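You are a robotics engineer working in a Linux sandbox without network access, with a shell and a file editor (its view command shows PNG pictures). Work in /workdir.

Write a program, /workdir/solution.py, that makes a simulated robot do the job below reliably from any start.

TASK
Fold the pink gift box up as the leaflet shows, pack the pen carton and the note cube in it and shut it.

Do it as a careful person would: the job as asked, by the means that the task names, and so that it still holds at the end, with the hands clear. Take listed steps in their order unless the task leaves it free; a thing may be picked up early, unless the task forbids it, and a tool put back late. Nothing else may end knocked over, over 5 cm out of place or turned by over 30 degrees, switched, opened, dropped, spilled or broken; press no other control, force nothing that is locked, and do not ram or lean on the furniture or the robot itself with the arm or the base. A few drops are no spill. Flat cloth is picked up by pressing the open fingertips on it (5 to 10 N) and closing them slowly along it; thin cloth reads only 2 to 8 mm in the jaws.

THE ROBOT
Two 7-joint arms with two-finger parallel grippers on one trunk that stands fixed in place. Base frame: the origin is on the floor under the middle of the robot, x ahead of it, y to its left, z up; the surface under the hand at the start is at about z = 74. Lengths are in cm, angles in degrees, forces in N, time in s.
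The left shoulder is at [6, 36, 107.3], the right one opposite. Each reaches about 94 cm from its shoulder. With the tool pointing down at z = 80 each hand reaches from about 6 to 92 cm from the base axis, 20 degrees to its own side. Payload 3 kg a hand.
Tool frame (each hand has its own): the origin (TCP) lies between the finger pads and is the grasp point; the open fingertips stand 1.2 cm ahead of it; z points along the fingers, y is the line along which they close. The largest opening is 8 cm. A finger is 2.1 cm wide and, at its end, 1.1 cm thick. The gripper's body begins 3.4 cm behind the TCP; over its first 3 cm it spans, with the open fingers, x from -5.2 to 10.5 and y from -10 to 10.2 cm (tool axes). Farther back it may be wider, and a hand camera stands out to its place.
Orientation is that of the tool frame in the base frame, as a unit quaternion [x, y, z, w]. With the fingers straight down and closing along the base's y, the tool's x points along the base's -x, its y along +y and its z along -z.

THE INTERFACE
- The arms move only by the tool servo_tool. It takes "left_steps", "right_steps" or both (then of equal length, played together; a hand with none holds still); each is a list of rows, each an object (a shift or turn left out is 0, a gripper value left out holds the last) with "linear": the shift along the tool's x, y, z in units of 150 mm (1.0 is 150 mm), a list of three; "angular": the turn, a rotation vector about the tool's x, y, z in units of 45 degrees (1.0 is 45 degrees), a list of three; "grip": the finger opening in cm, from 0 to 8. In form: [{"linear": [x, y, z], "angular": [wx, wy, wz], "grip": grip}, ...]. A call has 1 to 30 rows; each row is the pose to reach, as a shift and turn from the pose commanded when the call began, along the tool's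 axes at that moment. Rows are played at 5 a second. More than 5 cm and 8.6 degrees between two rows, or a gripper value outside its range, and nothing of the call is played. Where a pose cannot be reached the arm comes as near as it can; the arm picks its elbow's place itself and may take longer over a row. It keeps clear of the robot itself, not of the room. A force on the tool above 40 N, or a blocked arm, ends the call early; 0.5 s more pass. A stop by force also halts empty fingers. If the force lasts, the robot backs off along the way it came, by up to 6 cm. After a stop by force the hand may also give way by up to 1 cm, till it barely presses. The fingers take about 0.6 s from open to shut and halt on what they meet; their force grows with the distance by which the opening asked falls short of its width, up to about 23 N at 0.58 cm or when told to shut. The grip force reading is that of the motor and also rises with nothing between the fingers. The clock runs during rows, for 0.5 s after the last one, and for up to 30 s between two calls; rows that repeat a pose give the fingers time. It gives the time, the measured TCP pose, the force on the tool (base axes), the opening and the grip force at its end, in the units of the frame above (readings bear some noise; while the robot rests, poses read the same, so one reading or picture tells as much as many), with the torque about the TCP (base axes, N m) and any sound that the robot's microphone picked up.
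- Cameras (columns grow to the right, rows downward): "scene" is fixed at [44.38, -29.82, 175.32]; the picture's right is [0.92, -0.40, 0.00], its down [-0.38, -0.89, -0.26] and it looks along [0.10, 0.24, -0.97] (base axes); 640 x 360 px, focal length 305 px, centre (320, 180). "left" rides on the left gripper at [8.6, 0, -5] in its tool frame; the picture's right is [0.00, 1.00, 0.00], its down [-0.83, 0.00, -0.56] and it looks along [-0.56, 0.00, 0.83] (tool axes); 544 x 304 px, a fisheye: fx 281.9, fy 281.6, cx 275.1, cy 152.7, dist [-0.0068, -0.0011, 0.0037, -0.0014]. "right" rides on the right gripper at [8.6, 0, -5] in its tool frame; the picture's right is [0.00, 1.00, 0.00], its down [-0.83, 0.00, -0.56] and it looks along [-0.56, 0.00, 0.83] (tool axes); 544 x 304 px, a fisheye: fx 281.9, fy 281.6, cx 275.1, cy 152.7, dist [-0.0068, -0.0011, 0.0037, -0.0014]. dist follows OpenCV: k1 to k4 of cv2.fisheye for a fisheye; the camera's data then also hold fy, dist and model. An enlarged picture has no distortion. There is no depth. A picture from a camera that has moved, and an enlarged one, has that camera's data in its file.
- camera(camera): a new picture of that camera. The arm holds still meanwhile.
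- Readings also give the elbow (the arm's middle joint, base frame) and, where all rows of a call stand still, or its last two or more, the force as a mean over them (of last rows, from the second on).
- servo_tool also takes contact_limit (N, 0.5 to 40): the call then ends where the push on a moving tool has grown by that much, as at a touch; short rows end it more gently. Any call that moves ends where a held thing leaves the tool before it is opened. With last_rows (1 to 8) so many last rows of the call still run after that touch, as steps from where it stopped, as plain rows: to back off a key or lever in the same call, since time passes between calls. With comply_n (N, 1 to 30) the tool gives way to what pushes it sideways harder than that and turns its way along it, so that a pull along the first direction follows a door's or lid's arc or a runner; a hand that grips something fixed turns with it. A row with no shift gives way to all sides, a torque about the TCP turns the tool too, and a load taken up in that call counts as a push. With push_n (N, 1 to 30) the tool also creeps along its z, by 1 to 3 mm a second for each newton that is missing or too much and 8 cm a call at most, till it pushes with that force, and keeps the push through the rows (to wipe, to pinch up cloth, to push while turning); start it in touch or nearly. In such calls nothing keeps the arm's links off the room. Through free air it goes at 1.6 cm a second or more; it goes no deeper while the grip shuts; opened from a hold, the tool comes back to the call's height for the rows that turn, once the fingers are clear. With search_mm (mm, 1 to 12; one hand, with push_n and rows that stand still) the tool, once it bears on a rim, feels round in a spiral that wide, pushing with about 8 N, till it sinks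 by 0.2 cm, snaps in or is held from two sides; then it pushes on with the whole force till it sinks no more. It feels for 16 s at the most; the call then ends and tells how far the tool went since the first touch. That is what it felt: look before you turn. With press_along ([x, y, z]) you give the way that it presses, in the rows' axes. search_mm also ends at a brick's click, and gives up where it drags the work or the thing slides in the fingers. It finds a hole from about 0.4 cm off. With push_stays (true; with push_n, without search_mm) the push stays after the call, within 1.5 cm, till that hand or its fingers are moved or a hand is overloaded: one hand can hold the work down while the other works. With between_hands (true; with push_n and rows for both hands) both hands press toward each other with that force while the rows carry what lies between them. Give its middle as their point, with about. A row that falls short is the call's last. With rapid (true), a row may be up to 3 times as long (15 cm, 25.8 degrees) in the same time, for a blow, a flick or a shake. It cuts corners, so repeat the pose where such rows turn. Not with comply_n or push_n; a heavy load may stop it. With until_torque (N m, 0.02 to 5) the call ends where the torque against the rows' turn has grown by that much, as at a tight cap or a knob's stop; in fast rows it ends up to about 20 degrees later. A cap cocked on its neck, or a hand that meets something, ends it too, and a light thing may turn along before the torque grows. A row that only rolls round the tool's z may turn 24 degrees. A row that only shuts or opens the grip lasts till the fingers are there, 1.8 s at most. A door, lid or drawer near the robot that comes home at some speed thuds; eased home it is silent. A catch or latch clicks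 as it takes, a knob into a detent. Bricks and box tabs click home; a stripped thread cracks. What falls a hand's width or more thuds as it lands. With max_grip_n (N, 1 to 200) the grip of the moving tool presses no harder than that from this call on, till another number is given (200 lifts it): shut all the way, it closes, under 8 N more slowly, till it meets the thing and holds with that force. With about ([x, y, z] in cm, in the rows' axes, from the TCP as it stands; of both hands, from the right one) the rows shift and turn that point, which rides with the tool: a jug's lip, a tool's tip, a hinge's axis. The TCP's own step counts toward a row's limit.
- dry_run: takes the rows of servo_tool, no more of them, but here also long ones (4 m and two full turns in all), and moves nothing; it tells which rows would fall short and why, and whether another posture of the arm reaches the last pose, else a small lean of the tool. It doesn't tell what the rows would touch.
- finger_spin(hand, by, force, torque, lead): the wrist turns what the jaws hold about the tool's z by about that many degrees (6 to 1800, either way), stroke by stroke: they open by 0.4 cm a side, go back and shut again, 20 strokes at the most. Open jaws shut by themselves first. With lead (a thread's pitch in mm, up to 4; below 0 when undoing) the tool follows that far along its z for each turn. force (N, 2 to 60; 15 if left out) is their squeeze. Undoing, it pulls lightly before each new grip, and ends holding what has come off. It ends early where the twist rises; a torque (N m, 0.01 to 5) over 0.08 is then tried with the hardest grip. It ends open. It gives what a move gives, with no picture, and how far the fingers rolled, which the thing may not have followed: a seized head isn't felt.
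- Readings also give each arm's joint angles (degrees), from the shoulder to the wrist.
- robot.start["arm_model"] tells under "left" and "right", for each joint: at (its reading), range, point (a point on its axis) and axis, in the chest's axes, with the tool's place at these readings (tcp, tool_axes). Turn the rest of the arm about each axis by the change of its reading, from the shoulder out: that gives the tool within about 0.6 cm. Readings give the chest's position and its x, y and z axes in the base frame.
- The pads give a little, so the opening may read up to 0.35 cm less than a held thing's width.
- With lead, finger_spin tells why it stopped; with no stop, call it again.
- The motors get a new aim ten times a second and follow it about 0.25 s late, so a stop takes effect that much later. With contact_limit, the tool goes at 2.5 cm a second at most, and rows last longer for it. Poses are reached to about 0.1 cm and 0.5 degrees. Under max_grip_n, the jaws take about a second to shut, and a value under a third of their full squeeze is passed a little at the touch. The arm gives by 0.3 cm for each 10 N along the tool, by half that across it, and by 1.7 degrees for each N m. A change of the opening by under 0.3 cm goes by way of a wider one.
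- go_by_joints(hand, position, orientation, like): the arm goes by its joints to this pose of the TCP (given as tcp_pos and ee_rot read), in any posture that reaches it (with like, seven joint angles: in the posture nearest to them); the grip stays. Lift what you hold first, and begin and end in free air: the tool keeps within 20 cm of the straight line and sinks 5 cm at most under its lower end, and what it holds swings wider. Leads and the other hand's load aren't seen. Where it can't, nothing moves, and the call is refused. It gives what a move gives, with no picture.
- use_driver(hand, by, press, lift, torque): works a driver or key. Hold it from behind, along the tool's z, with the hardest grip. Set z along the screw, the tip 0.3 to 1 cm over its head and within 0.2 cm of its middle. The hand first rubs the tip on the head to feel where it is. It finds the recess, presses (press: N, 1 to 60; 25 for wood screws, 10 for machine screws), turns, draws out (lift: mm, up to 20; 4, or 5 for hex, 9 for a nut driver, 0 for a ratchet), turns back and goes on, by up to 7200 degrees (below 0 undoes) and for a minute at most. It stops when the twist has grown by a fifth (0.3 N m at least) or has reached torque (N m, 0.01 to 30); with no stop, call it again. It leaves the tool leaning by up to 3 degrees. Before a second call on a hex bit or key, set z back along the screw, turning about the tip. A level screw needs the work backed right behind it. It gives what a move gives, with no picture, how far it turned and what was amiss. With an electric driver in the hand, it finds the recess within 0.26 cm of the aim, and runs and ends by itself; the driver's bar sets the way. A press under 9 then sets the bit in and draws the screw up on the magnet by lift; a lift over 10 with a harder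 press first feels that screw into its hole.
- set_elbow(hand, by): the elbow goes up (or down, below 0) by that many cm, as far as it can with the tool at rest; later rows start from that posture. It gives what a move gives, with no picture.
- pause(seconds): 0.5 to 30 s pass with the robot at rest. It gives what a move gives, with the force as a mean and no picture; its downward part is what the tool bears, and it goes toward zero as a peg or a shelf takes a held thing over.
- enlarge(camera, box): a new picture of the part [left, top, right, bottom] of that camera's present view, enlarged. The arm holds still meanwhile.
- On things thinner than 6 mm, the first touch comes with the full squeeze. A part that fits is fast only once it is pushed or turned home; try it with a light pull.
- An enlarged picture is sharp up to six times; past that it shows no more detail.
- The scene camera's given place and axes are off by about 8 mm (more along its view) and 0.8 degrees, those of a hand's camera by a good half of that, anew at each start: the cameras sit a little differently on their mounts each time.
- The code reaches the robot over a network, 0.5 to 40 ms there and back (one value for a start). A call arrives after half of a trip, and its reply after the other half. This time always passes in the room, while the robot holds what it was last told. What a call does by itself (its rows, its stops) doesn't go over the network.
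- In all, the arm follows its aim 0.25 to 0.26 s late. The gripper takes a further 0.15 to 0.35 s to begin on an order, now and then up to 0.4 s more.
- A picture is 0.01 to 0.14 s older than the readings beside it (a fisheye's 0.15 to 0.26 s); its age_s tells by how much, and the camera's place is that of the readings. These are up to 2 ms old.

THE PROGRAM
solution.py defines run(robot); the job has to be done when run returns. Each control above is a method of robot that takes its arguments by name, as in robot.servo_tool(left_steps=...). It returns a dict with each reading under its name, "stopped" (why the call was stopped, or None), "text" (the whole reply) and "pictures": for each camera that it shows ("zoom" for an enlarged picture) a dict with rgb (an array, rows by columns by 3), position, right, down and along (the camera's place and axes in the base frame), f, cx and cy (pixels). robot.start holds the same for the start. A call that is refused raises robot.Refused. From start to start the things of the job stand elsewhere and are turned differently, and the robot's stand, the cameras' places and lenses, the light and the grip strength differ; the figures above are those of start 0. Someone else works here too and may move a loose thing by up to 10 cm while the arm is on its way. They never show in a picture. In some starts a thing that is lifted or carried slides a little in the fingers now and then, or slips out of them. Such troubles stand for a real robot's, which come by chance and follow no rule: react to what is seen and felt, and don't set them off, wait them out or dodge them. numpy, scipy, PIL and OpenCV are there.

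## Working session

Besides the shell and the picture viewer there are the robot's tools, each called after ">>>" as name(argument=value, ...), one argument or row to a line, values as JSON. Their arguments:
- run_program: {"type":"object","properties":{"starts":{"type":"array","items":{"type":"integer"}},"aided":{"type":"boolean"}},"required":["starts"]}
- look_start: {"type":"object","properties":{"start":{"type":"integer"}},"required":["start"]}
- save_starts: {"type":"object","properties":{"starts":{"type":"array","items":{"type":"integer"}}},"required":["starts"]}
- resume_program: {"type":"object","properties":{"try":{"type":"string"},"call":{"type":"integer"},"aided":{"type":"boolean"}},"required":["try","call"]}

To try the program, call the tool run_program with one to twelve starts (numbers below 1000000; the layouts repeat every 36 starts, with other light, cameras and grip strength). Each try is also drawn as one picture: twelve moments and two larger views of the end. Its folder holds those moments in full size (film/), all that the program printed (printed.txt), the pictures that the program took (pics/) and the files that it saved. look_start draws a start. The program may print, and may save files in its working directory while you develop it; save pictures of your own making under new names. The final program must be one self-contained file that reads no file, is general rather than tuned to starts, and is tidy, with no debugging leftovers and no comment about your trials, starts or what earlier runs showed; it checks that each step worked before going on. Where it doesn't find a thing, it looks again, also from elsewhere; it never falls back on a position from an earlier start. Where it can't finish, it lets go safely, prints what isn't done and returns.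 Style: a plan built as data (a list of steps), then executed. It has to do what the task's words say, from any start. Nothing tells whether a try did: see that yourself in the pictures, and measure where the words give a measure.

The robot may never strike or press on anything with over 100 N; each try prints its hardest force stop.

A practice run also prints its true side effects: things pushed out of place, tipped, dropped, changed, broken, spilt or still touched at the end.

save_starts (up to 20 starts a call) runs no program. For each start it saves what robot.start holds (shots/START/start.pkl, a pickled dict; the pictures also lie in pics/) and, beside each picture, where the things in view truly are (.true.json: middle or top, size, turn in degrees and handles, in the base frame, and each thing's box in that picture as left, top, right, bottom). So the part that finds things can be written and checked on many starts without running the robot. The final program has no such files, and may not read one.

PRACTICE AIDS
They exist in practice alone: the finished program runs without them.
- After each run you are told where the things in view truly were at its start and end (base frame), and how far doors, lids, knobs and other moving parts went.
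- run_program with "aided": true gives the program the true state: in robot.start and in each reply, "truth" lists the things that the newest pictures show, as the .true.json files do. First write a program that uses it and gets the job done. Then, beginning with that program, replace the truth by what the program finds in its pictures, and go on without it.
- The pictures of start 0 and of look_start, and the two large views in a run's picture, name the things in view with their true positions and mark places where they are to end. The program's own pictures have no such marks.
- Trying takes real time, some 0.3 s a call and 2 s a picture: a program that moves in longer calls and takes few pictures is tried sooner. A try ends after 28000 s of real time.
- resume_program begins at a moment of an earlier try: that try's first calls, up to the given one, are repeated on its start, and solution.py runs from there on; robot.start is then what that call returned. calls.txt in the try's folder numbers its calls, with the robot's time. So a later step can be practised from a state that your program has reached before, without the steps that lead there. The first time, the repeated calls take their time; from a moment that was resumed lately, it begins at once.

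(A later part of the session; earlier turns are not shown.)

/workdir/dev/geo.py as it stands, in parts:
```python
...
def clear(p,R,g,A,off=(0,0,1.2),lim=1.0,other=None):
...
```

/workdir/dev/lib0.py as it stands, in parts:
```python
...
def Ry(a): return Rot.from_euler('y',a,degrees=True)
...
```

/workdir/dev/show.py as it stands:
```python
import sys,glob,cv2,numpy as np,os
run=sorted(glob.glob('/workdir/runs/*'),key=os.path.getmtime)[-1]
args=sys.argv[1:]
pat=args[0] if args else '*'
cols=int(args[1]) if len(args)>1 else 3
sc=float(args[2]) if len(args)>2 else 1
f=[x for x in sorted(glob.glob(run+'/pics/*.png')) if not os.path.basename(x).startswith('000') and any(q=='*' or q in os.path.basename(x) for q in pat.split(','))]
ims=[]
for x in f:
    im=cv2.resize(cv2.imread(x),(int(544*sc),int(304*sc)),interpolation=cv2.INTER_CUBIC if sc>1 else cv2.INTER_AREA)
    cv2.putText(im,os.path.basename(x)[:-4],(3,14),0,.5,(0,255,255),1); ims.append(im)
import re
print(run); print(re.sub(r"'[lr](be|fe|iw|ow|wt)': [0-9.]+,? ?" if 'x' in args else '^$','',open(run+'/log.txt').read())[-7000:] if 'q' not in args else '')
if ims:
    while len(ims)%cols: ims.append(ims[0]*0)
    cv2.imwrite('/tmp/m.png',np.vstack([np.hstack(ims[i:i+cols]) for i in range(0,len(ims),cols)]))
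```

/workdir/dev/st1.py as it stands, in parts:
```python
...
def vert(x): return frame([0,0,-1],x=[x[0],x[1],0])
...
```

```bash
cd /workdir; python3 dev/show.py '*' 4 .7 x
```

```text
/workdir/runs/051_start8
#1 l tip=[-29.89   3.81  26.  ] e=0.22 F=[-0.9 -0.4 -0.9] g=5.04
#2 jump left [-5.9, -16.9, -1.9, 146.2, -0.7, 50.9, -8.1] 
[ 0.99 -6.01  3.8 ]
#3 r tip=[ 0.57 -6.2   2.62] e=0.40 F=[-0.  -4.3 21.5] g=0.29
   box [49.8, 2.1, 74.2] -90.0 0 {'bw': 87.1, 'fw': 88.1, }
#5 l tip=[-2.38  6.77 24.03] e=0.15 F=[-0.7 -0.1 -0.1] g=5.04
#6 l tip=[-2.49  6.62 18.43] e=0.09 F=[-0.4  0.8  0.1] g=5.04
   J left [18.3, 16.2, 12.8, 120.0, 3.5, 40.5, -62.1]
#7 l tip=[-2.44  6.64 18.51] e=0.09 F=[-0.1 -0.3  0. ] g=0.26
   box [49.8, 2.1, 74.2] -90.0 0 {'bw': 87.0, 'fw': 88.1, 'llw': 97.1, 'tf': 2.4}
#9 l tip=[-2.45 12.58 16.77] e=0.31 F=[ 3.1 -1.8  4.9] g=0.26
   box [49.8, 2.1, 74.1] -90.0 0 {'bw': 83.4, 'fw': 88.1, 'llw': 97.1, 'l': -25.1, 'tf': 32.8}
#10 l tip=[-2.47 15.85 13.38] e=0.30 F=[ 2.9 -1.1  2.8] g=0.26
   box [49.8, 2.1, 74.1] -90.0 0 {'bw': 83.3, 'fw': 88.1, 'llw': 97.1, 'l': -49.6, 'tf': 65.6}
#11 l tip=[-2.57 17.16 10.03] e=0.33 F=[0.  2.  3.2] g=0.26 the left forearm leant on something, up to 8 N
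   box [49.8, 2.1, 74.1] -90.0 0 {'bw': 83.3, 'fw': 88.0, 'llw': 97.1, 'l': -67.8, 'tf': 93.2}
   J left [19.5, 34.4, 6.8, 111.3, -20.2, 15.2, -48.1]
#12 l tip=[-2.64 10.75 23.62] e=0.16 F=[-0.8  0.5  0. ] g=4.04
   box [49.9, 2.2, 74.2] -90.0 0 {'bw': 84.0, 'fw': 87.9, 'tf': 49.4}
#14 l tip=[-27.91   3.99  23.93] e=0.11 F=[0.4 0.6 0.3] g=4.04
#15 r tip=[29.98 -8.19 19.63] e=0.41 F=[-0.  -0.7 -0.4] g=3.97
#16 jump right [-0.2, -9.6, 8.2, 145.7, 2.0, 44.0, 6.2] 
   box [49.9, 2.1, 74.1] -90.0 0 {'llw': 97.1, 'rlw': 96.8, 'tf': 49.4}
#19 l tip=[-25.57  16.55   0.85] e=0.08 F=[ 0.   0.7 -0.7] g=4.06
#20 l tip=[-25.69  16.59  11.89] e=0.14 F=[-1.1 -0.4 -0.8] g=4.06
#21 l tip=[-0.1  -2.21  7.91] e=0.13 F=[ 0.6 -0.3 -0.5] g=4.06
   J left [17.8, 23.1, 20.0, 129.6, -15.6, 29.3, -40.2]
#22 l tip=[ 0.1  -2.13  3.96] e=0.28 F=[-1.7  0.5  6.5] g=4.06
   box [49.9, 2.1, 74.2] -90.0 0 {'bw': 84.0, 'fw': 87.9, }
{'name': 'pen carton', 'centre': [47.8, 2.1, 77.9], 'size': [15.0, 4.2, 1.7], 'yaw': -90.0, 'tilt': 1, 'foot_top_z': [77.0, 78.9]}
#24 l tip=[ 0.03 -6.01 13.89] e=0.11 F=[-0.4  0.5 -1. ] g=4.77
   box [49.8, 2.1, 74.1] -90.0 0 {'fw': 87.9, 'llw': 97.1, 'l': -30.4, 'rlw': 96.8, }
{'name': 'pen carton', 'centre': [47.8, 2.0, 75.1], 'size': [15.0, 4.2, 1.7], 'yaw': -90.0, 'tilt': 0, 'foot_top_z': [74.3, 76.0]}
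#28 r tip=[32.62 -9.76  1.43] e=0.10 F=[-0.6 -0.8 -0.5] g=5.02
#29 r tip=[32.53 -9.94 11.93] e=0.30 F=[-0.7  0.9  0.2] g=5.02
#30 r tip=[0.15 2.51 6.06] e=0.25 F=[ 0.   0.3 -0.6] g=5.02
#31 r tip=[-0.25  3.01  2.03] e=0.27 F=[0.  0.1 0.9] g=5.02
   box [49.9, 2.2, 74.1] -90.0 0 {'bw': 84.0, 'fw': 87.9, 'l': -32.9, }
#32 r tip=[-0.22 -5.87 12.02] e=0.26 F=[ 0.6 -0.4 -0.3] g=6.52
   box [49.9, 2.2, 74.1] -90.0 0 {'bw': 84.0, 'fw': 87.9, 'l': -32.9, }
{'name': 'note cube', 'centre': [52.8, 2.3, 75.5], 'size': [5.1, 5.1, 2.4], 'yaw': 90.0, 'tilt': 0, 'foot_top_z': [74.3, 76.7]}
#36 r tip=[-0.24 -7.92  6.45] e=0.26 F=[-0.5 -0.7 -1. ] g=3.99
#37 r tip=[ 0.02 -6.13  5.67] e=0.08 F=[-0.6 -1.   1. ] g=3.99
   J right [14.6, 33.4, 40.0, 135.3, -117.6, 62.3, -30.5]
#38 l tip=[-0.09 16.23 11.62] e=0.10 F=[0.3 0.9 1.9] g=0.01
   J left [12.7, 49.1, 20.8, 75.8, -8.9, 71.0, -147.5]
   box [50.0, 2.2, 74.1] -90.0 0 {'fw': 88.7, 'llw': 86.7, 'l': -38.6, 'rlw': 96.8, 'tf': 64.7}
#40 l tip=[ 0.09  6.78 15.87] e=0.12 F=[0.8 1.3 0. ] g=0.01
   box [49.9, 2.2, 74.2] -90.0 0 {'fw': 88.7, 'llw': 86.7, 'l': 4.8, 'rlw': 96.8, 'tf': 49.4}
#41 l tip=[ 0.06  3.17 12.37] e=0.14 F=[-0.1  1.3  0.9] g=0.01
   box [49.9, 2.2, 74.2] -90.0 0 {'bw': 91.4, 'fw': 88.7, 'llw': 86.7, 'l': 26.9, 'rlw': 96.8, 'tf': 49.3}
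#42 l tip=[0.23 2.9  9.8 ] e=0.24 F=[0.5 2.  2. ] g=0.01
   box [49.9, 2.2, 74.1] -90.0 0 {'bw': 91.4, 'fw': 88.8, 'llw': 86.7, 'l': 41.0, 'rlw': 96.8, 'tf': 48.9}
#43 r tip=[  0.08 -13.03  10.22] e=0.12 F=[ 0.6 -0.  -0.3] g=4.01
#44 l tip=[0.15 1.85 8.62] e=0.16 F=[0.  0.5 2.3] g=0.01
   box [49.3, 2.3, 74.1] -90.0 0 {'bw': 91.4, 'fw': 88.7, 'llw': 87.7, 'l': 53.4, 'rlw': 96.8, 'tf': 48.9}
#46 r tip=[ 0.08 -8.54 10.06] e=0.10 F=[-1.  -1.5  0.2] g=4.01
   box [49.3, 2.3, 74.1] -90.0 0 {'bw': 91.4, 'fw': 88.7, 'llw': 87.7, 'l': 51.7, 'rlw': 96.8, 'tf': 46.4}
#47 r tip=[ 0.05 -6.93  9.19] e=0.44 F=[ 0.7 -6.3 -1. ] g=4.01
   box [49.2, 2.3, 74.1] -90.0 0 {'bw': 91.4, 'fw': 88.7, 'llw': 87.7, 'l': 46.1, 'rlw': 96.8, 'tf': 71.1}
#48 r tip=[ 0.05 -5.79  8.67] e=0.45 F=[-0.3 -9.3 -4.6] g=4.01
   box [49.2, 2.3, 74.1] -90.0 0 {'bw': 91.4, 'fw': 88.7, 'llw': 87.7, 'l': 43.1, 'rlw': 96.8, 'tf': 88.3}
#49 l tip=[0.14 2.02 8.86] e=1.17 F=[-1.9  8.5 21.4] g=0.01 r tip=[ 0.03 -5.97  7.13] e=0.46 F=[ 0.4 -7.8 -5.9] g=4.01
   box [49.2, 2.3, 74.1] -90.0 0 {'bw': 91.4, 'fw': 88.7, 'llw': 87.7, 'l': 49.4, 'rlw': 96.8, 'tf': 92.8}
#50 l tip=[0.06 1.79 8.85] e=0.00 F=[0.4 1.9 2.3] g=1.28 r tip=[-0.   -6.35  6.43] e=0.00 F=[-0.3 -2.4  0.2] g=4.02 stopped in row 3 (left hand): the force on the tool passed its limit at 40 N (the readings are from after the 
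```

View /tmp/m.png

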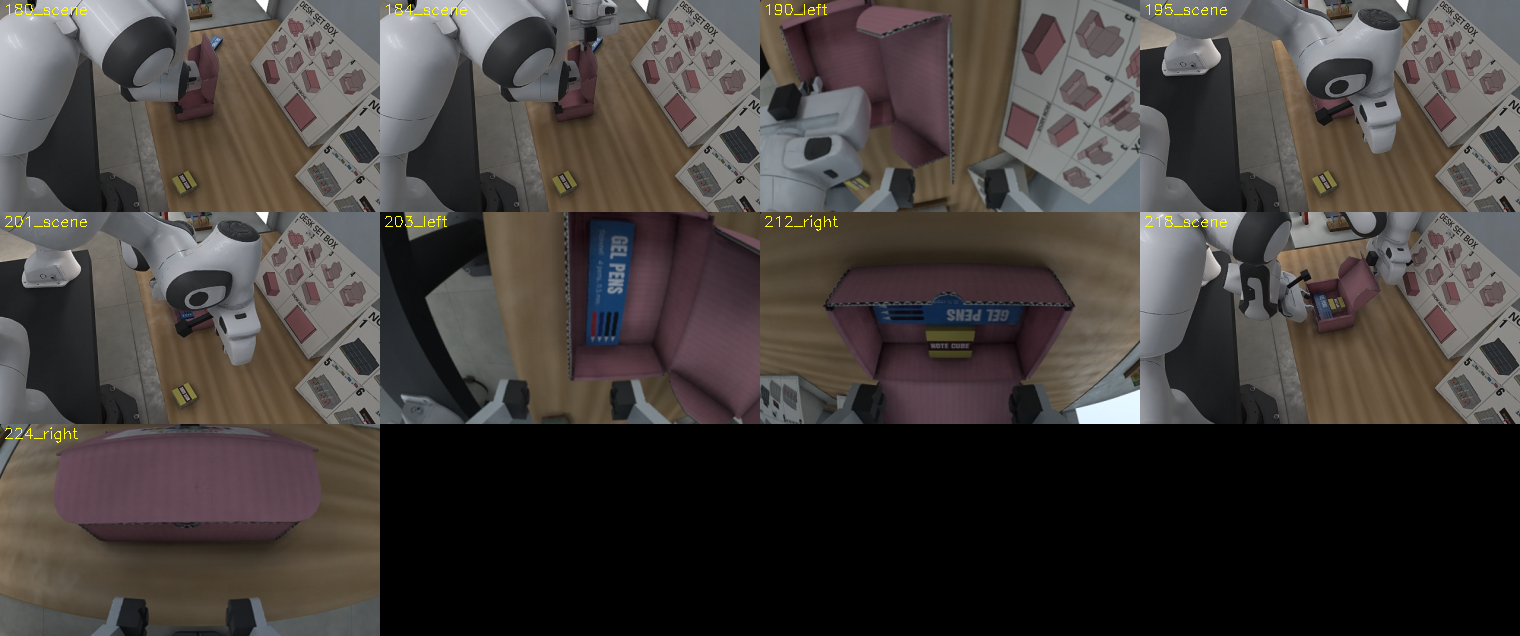

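```bash
cd /workdir; cat > /tmp/t.py <<'E'
exec(open('/workdir/dev/geo.py').read())
A=dict(fw=88,bw=84,l=-30,tf=55,llw=97,rlw=97,lfe=90,rfe=90,lbe=90,rbe=90,low=90,row=90,lwt=81,rwt=81,liw=98,riw=98)
for lean,z in((12,2),(16,2.1),(20,2.3),(24,2.5)):
    for p in((0,2.9,z),(0,2.7,6)): print(lean,p,clear(p,D*Ry(-lean),5.5,A,lim=1.5))
for v,z in((-2.1,3.7),(-2.1,4),(-1.9,3.7)): print(v,z,clear((0,v,z),vert((-1,0)),4.7,A,lim=1.5))
E
python3 /tmp/t.py; grep -n "" runs/051_start8/calls.txt | sed -n '164,180p'
```

```text
12 (0, 2.9, 2) body/lbe 1.0, body/low 0.4, body/lwt 0.2, body/liw 0.3, body/rbe 1.0, body/row 0.4, body/rwt 0.2, body/riw 0.3, black/l 1.3, cam/fw 0.9
12 (0, 2.7, 6) 
16 (0, 2.9, 2.1) body/lbe 1.3, body/low 0.3, body/lwt 0.1, body/liw 0.2, body/rbe 1.3, body/row 0.3, body/rwt 0.1, body/riw 0.2, cam/fw 0.8
16 (0, 2.7, 6) 
20 (0, 2.9, 2.3) body/low 0.3, body/lwt 0.1, body/liw 0.2, body/row 0.3, body/rwt 0.1, body/riw 0.2, cam/fw 0.7
20 (0, 2.7, 6) 
24 (0, 2.9, 2.5) body/lfe 1.4, body/low 0.2, body/lwt 0.1, body/liw 0.2, body/rfe 1.4, body/row 0.2, body/rwt 0.1, body/riw 0.2, cam/fw 0.7
24 (0, 2.7, 6) 
-2.1 3.7 finger/fw 0.1, body/l 0.2
-2.1 4 body/l 0.4
-1.9 3.7 finger/fw 0.2, body/l 0.0
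164:164 402.2 s servo_tool
165:165 402.2 s camera
166:166 406.4 s servo_tool
167:167 406.4 s camera
168:168 408.4 s servo_tool
169:169 411.1 s servo_tool
170:170 413.7 s servo_tool
171:171 415.7 s servo_tool
172:172 419.6 s servo_tool
173:173 421.6 s servo_tool
174:174 424.6 s servo_tool
175:175 424.7 s camera
176:176 431.2 s servo_tool
177:177 432.8 s servo_tool
178:178 434.7 s servo_tool
179:179 435.5 s servo_tool
180:180 438.4 s servo_tool
```

```bash
cd /workdir; ls; ls dev
```

```text
dev
pics
runs
shots
solution.py
start0
geo.py
ik.py
lib0.py
mk.sh
show.py
st1.py
util.py
```

```bash
cd /workdir; cat dev/lib0.py; cat dev/mk.sh; cat dev/show.py
```

```text
import cv2, json, numpy as np, os
from scipy.spatial.transform import Rotation as Rot, Slerp
np.set_printoptions(precision=2,suppress=True,linewidth=200)
def unit(v):
    v=np.asarray(v,float); return v/np.linalg.norm(v)
def frame(z,x=None,y=None):
    z=unit(z)
    if x is not None:
        x=np.asarray(x,float); x=unit(x-z*(x@z)); y=np.cross(z,x)
    else:
        y=np.asarray(y,float); y=unit(y-z*(y@z)); x=np.cross(y,z)
    return Rot.from_matrix(np.stack([x,y,z],1))
DOWN=Rot.from_quat([0,1,0,0])
def Rx(a): return Rot.from_euler('x',a,degrees=True)
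def Ry(a): return Rot.from_euler('y',a,degrees=True)
def Rz(a): return Rot.from_euler('z',a,degrees=True)
def split(h,R):
    z=R.apply([0,0,1]); ax=np.cross([0,0,-1],z); n=np.linalg.norm(ax)
    t=ax/n*np.degrees(np.arctan2(n,-z[2])) if n>1e-9 else np.zeros(3)
    x=(Rot.from_rotvec(-t,degrees=True)*R).apply([1,0,0]); psi=np.degrees(np.arctan2(x[1],-x[0]))
    lo=-125 if h=='left' else -235
    return np.array([t[0],t[1],(psi-lo)%360+lo])
def join(a): return Rot.from_rotvec([a[0],a[1],0],degrees=True)*Rz(-a[2])*DOWN
def log(*a):
    print(*a,file=open('log.txt','a'))
class Bot:
    def __init__(s,robot):
        s.r=robot; s.last=robot.start; s.n=0; s.T={}; s.off={'left':(0,0,1.2),'right':(0,0,1.2)}; s.B=Rz(0); s.c=np.zeros(3)
        s.cmd={h:s.meas(h) for h in ('left','right')}
        s.note(robot.start)
    def note(s,r):
        if 'left_tcp_pos' in r: s.last=r
        t=r.get('truth')
        if t:
            if isinstance(t,dict): t=t.get('things',[])
            s.seen=[]
            for x in t:
                n=x['name'].replace('pink gift box ','').replace('pink gift box','box'); s.T[n]=x; s.seen.append(n)
    def meas(s,h):
        return np.array(s.last[h+'_tcp_pos']),Rot.from_quat(s.last[h+'_ee_rot'])
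    def path(s,h,wps,v,w):
        p,R=s.cmd[h]; out=[]
        for wp in wps:
            q=p if wp[0] is None else np.asarray(wp[0],float); Q=R if len(wp)<2 or wp[1] is None else wp[1]
            g=wp[2] if len(wp)>2 else None
            a,c=split(h,R),split(h,Q); d=c-a
            n=max(1,int(np.ceil(max(np.linalg.norm(q-p)/v,np.linalg.norm(d)/w)-1e-6)))
            while True:
                Rs=[join(a+d*k/n) for k in range(n+1)]
                if max((x.inv()*y).magnitude() for x,y in zip(Rs,Rs[1:]))<np.radians(8.5): break
                n+=1
            for k in range(1,n+1): out.append((p+(q-p)*k/n,Rs[k],g))
            p,R=q,Q
        return out
    def go(s,left=None,right=None,v=4.5,w=8,say=True,**kw):
        P={h:s.path(h,x,v,w) for h,x in (('left',left),('right',right)) if x}
        n=max(len(x) for x in P.values())
        for x in P.values(): x+= [x[-1]]*(n-len(x))
        for i in range(0,n,30):
            a={}
            for h,x in P.items():
                p,R=s.cmd[h]; rows=[]
                for q,Q,g in x[i:i+30]:
                    row={'linear':(R.inv().apply(q-p)/15).tolist(),'angular':((R.inv()*Q).as_rotvec(degrees=True)/45).tolist()}
                    if g is not None: row['grip']=float(g)
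                    rows.append(row)
                a[h+'_steps']=rows
            r=s.r.servo_tool(**a,**kw); s.note(r); s.n+=1
            for h,x in P.items():
                s.cmd[h]=x[i:i+30][-1][:2]
                short='short by' in r['text'] or 'approached' in r['text']
                if r['stopped'] or short or 'push_n' in kw or 'comply_n' in kw: s.cmd[h]=s.meas(h)
            if say or r['stopped'] or short:
                msg=[l[:110] for l in r['text'].split('\n') if not l.startswith(('time_s','left_','right_','chest','left joints','right joints','stops so far'))]
                msg=['TOUCH' if 'as much as was asked' in m else m for m in msg]
                log(f"#{s.n}",*[f"{h[0]} tip={s.tip(h,s.off[h])} e={np.linalg.norm(s.meas(h)[0]-s.cmd[h][0]):.2f} F={s.B.inv().apply(r[h+'_contact_force']).round(1)} g={r[h+'_finger_gap']}" for h in P],*msg)
            if 'passed its limit' in r['text'] or short: raise SystemExit
            if r['stopped'] or short: return r
        return r
    def cam(s,c):
        r=s.r.camera(camera=c); s.note(r); s.n+=1; return r['pictures'][c]
    def zoom(s,c,box):
        r=s.r.enlarge(camera=c,box=[int(b) for b in box]); s.note(r); s.n+=1; return r['pictures']['zoom']
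    def zoomat(s,c,P,size,pic=None):
        p=pic or s.r.start['pictures'][c]
        d=np.array(P)-p['position']; z=d@p['along']; u=p['cx']+p['f']*(d@p['right'])/z; v=p['cy']+p['f']*(d@p['down'])/z
        h=p['f']*size/z/2; w=h*16/9
        return s.zoom(c,[max(0,u-w),max(0,v-h),min(640,u+w),min(360,v+h)])
    def angles(s):
        b=s.T.get('box',{})
        log('   box',b.get('centre'),b.get('yaw'),b.get('tilt'),{''.join(w[0] for w in n.split()):s.T[n]['now'] for n in sorted(s.seen) if abs(s.T[n].get('now',0))>1})
    def setbox(s,c=None,yaw=None):
        if c is None: c=s.T['box']['centre']; yaw=s.T['box']['yaw']
        s.c=np.array([c[0],c[1],74.0]); s.B=Rz(yaw)
    def P(s,u,v,z): return s.c+s.B.apply([u,v,z])
    def pose(s,p,R,off=(0,0,1.2),g=None):
        Q=s.B*R
        return (s.P(*p)-Q.apply(off),Q,g)
    def tip(s,h,off=(0,0,1.2)):
        p,R=s.meas(h); return s.B.inv().apply(p+R.apply(off)-s.c)
    def rel(s,h,d,g=None):
        return (s.cmd[h][0]+s.B.apply(d),None,g)
    def jump(s,h,pose,like=None):
        kw={'like':[float(x) for x in like]} if like is not None else {}
        r=s.r.go_by_joints(hand=h,position=[float(x) for x in pose[0]],orientation=[float(x) for x in pose[1].as_quat()],**kw)
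        s.note(r); s.n+=1; s.cmd[h]=s.meas(h); log(f'#{s.n} jump',h,r[h+'_joint angles'],r['stopped'] or '')
    def press(s,h,p,R,g,depth=.35):
        s.go(**{h:[s.pose((p[0],p[1],p[2]+4),R,g=g),s.pose((p[0],p[1],p[2]+1.2),R)]},say=False)
        s.go(**{h:[s.pose((p[0],p[1],p[2]-1),R)]},v=.4,contact_limit=3,say=False)
        s.go(**{h:[s.rel(h,(0,0,-depth))]*3})
    def J(s,h): log('   J',h,s.last[h+'_joint angles'])
def cs(a): return np.cos(np.radians(a)),np.sin(np.radians(a))
D=frame([0,0,-1],x=[0,-1,0])
def side(sg,pit):
    c,s=cs(pit); return frame([-sg*c,0,-s],x=[0,0,1])
def front(pit):
    c,s=cs(pit); return frame([0,c,-s],x=[0,0,1])
#!/bin/bash
cat /workdir/dev/lib0.py - > /workdir/solution.py
import sys,glob,cv2,numpy as np,os
run=sorted(glob.glob('/workdir/runs/*'),key=os.path.getmtime)[-1]
args=sys.argv[1:]
pat=args[0] if args else '*'
cols=int(args[1]) if len(args)>1 else 3
sc=float(args[2]) if len(args)>2 else 1
f=[x for x in sorted(glob.glob(run+'/pics/*.png')) if not os.path.basename(x).startswith('000') and any(q=='*' or q in os.path.basename(x) for q in pat.split(','))]
ims=[]
for x in f:
    im=cv2.resize(cv2.imread(x),(int(544*sc),int(304*sc)),interpolation=cv2.INTER_CUBIC if sc>1 else cv2.INTER_AREA)
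    cv2.putText(im,os.path.basename(x)[:-4],(3,14),0,.5,(0,255,255),1); ims.append(im)
import re
print(run); print(re.sub(r"'[lr](be|fe|iw|ow|wt)': [0-9.]+,? ?" if 'x' in args else '^$','',open(run+'/log.txt').read())[-7000:] if 'q' not in args else '')
if ims:
    while len(ims)%cols: ims.append(ims[0]*0)
    cv2.imwrite('/tmp/m.png',np.vstack([np.hstack(ims[i:i+cols]) for i in range(0,len(ims),cols)]))
```

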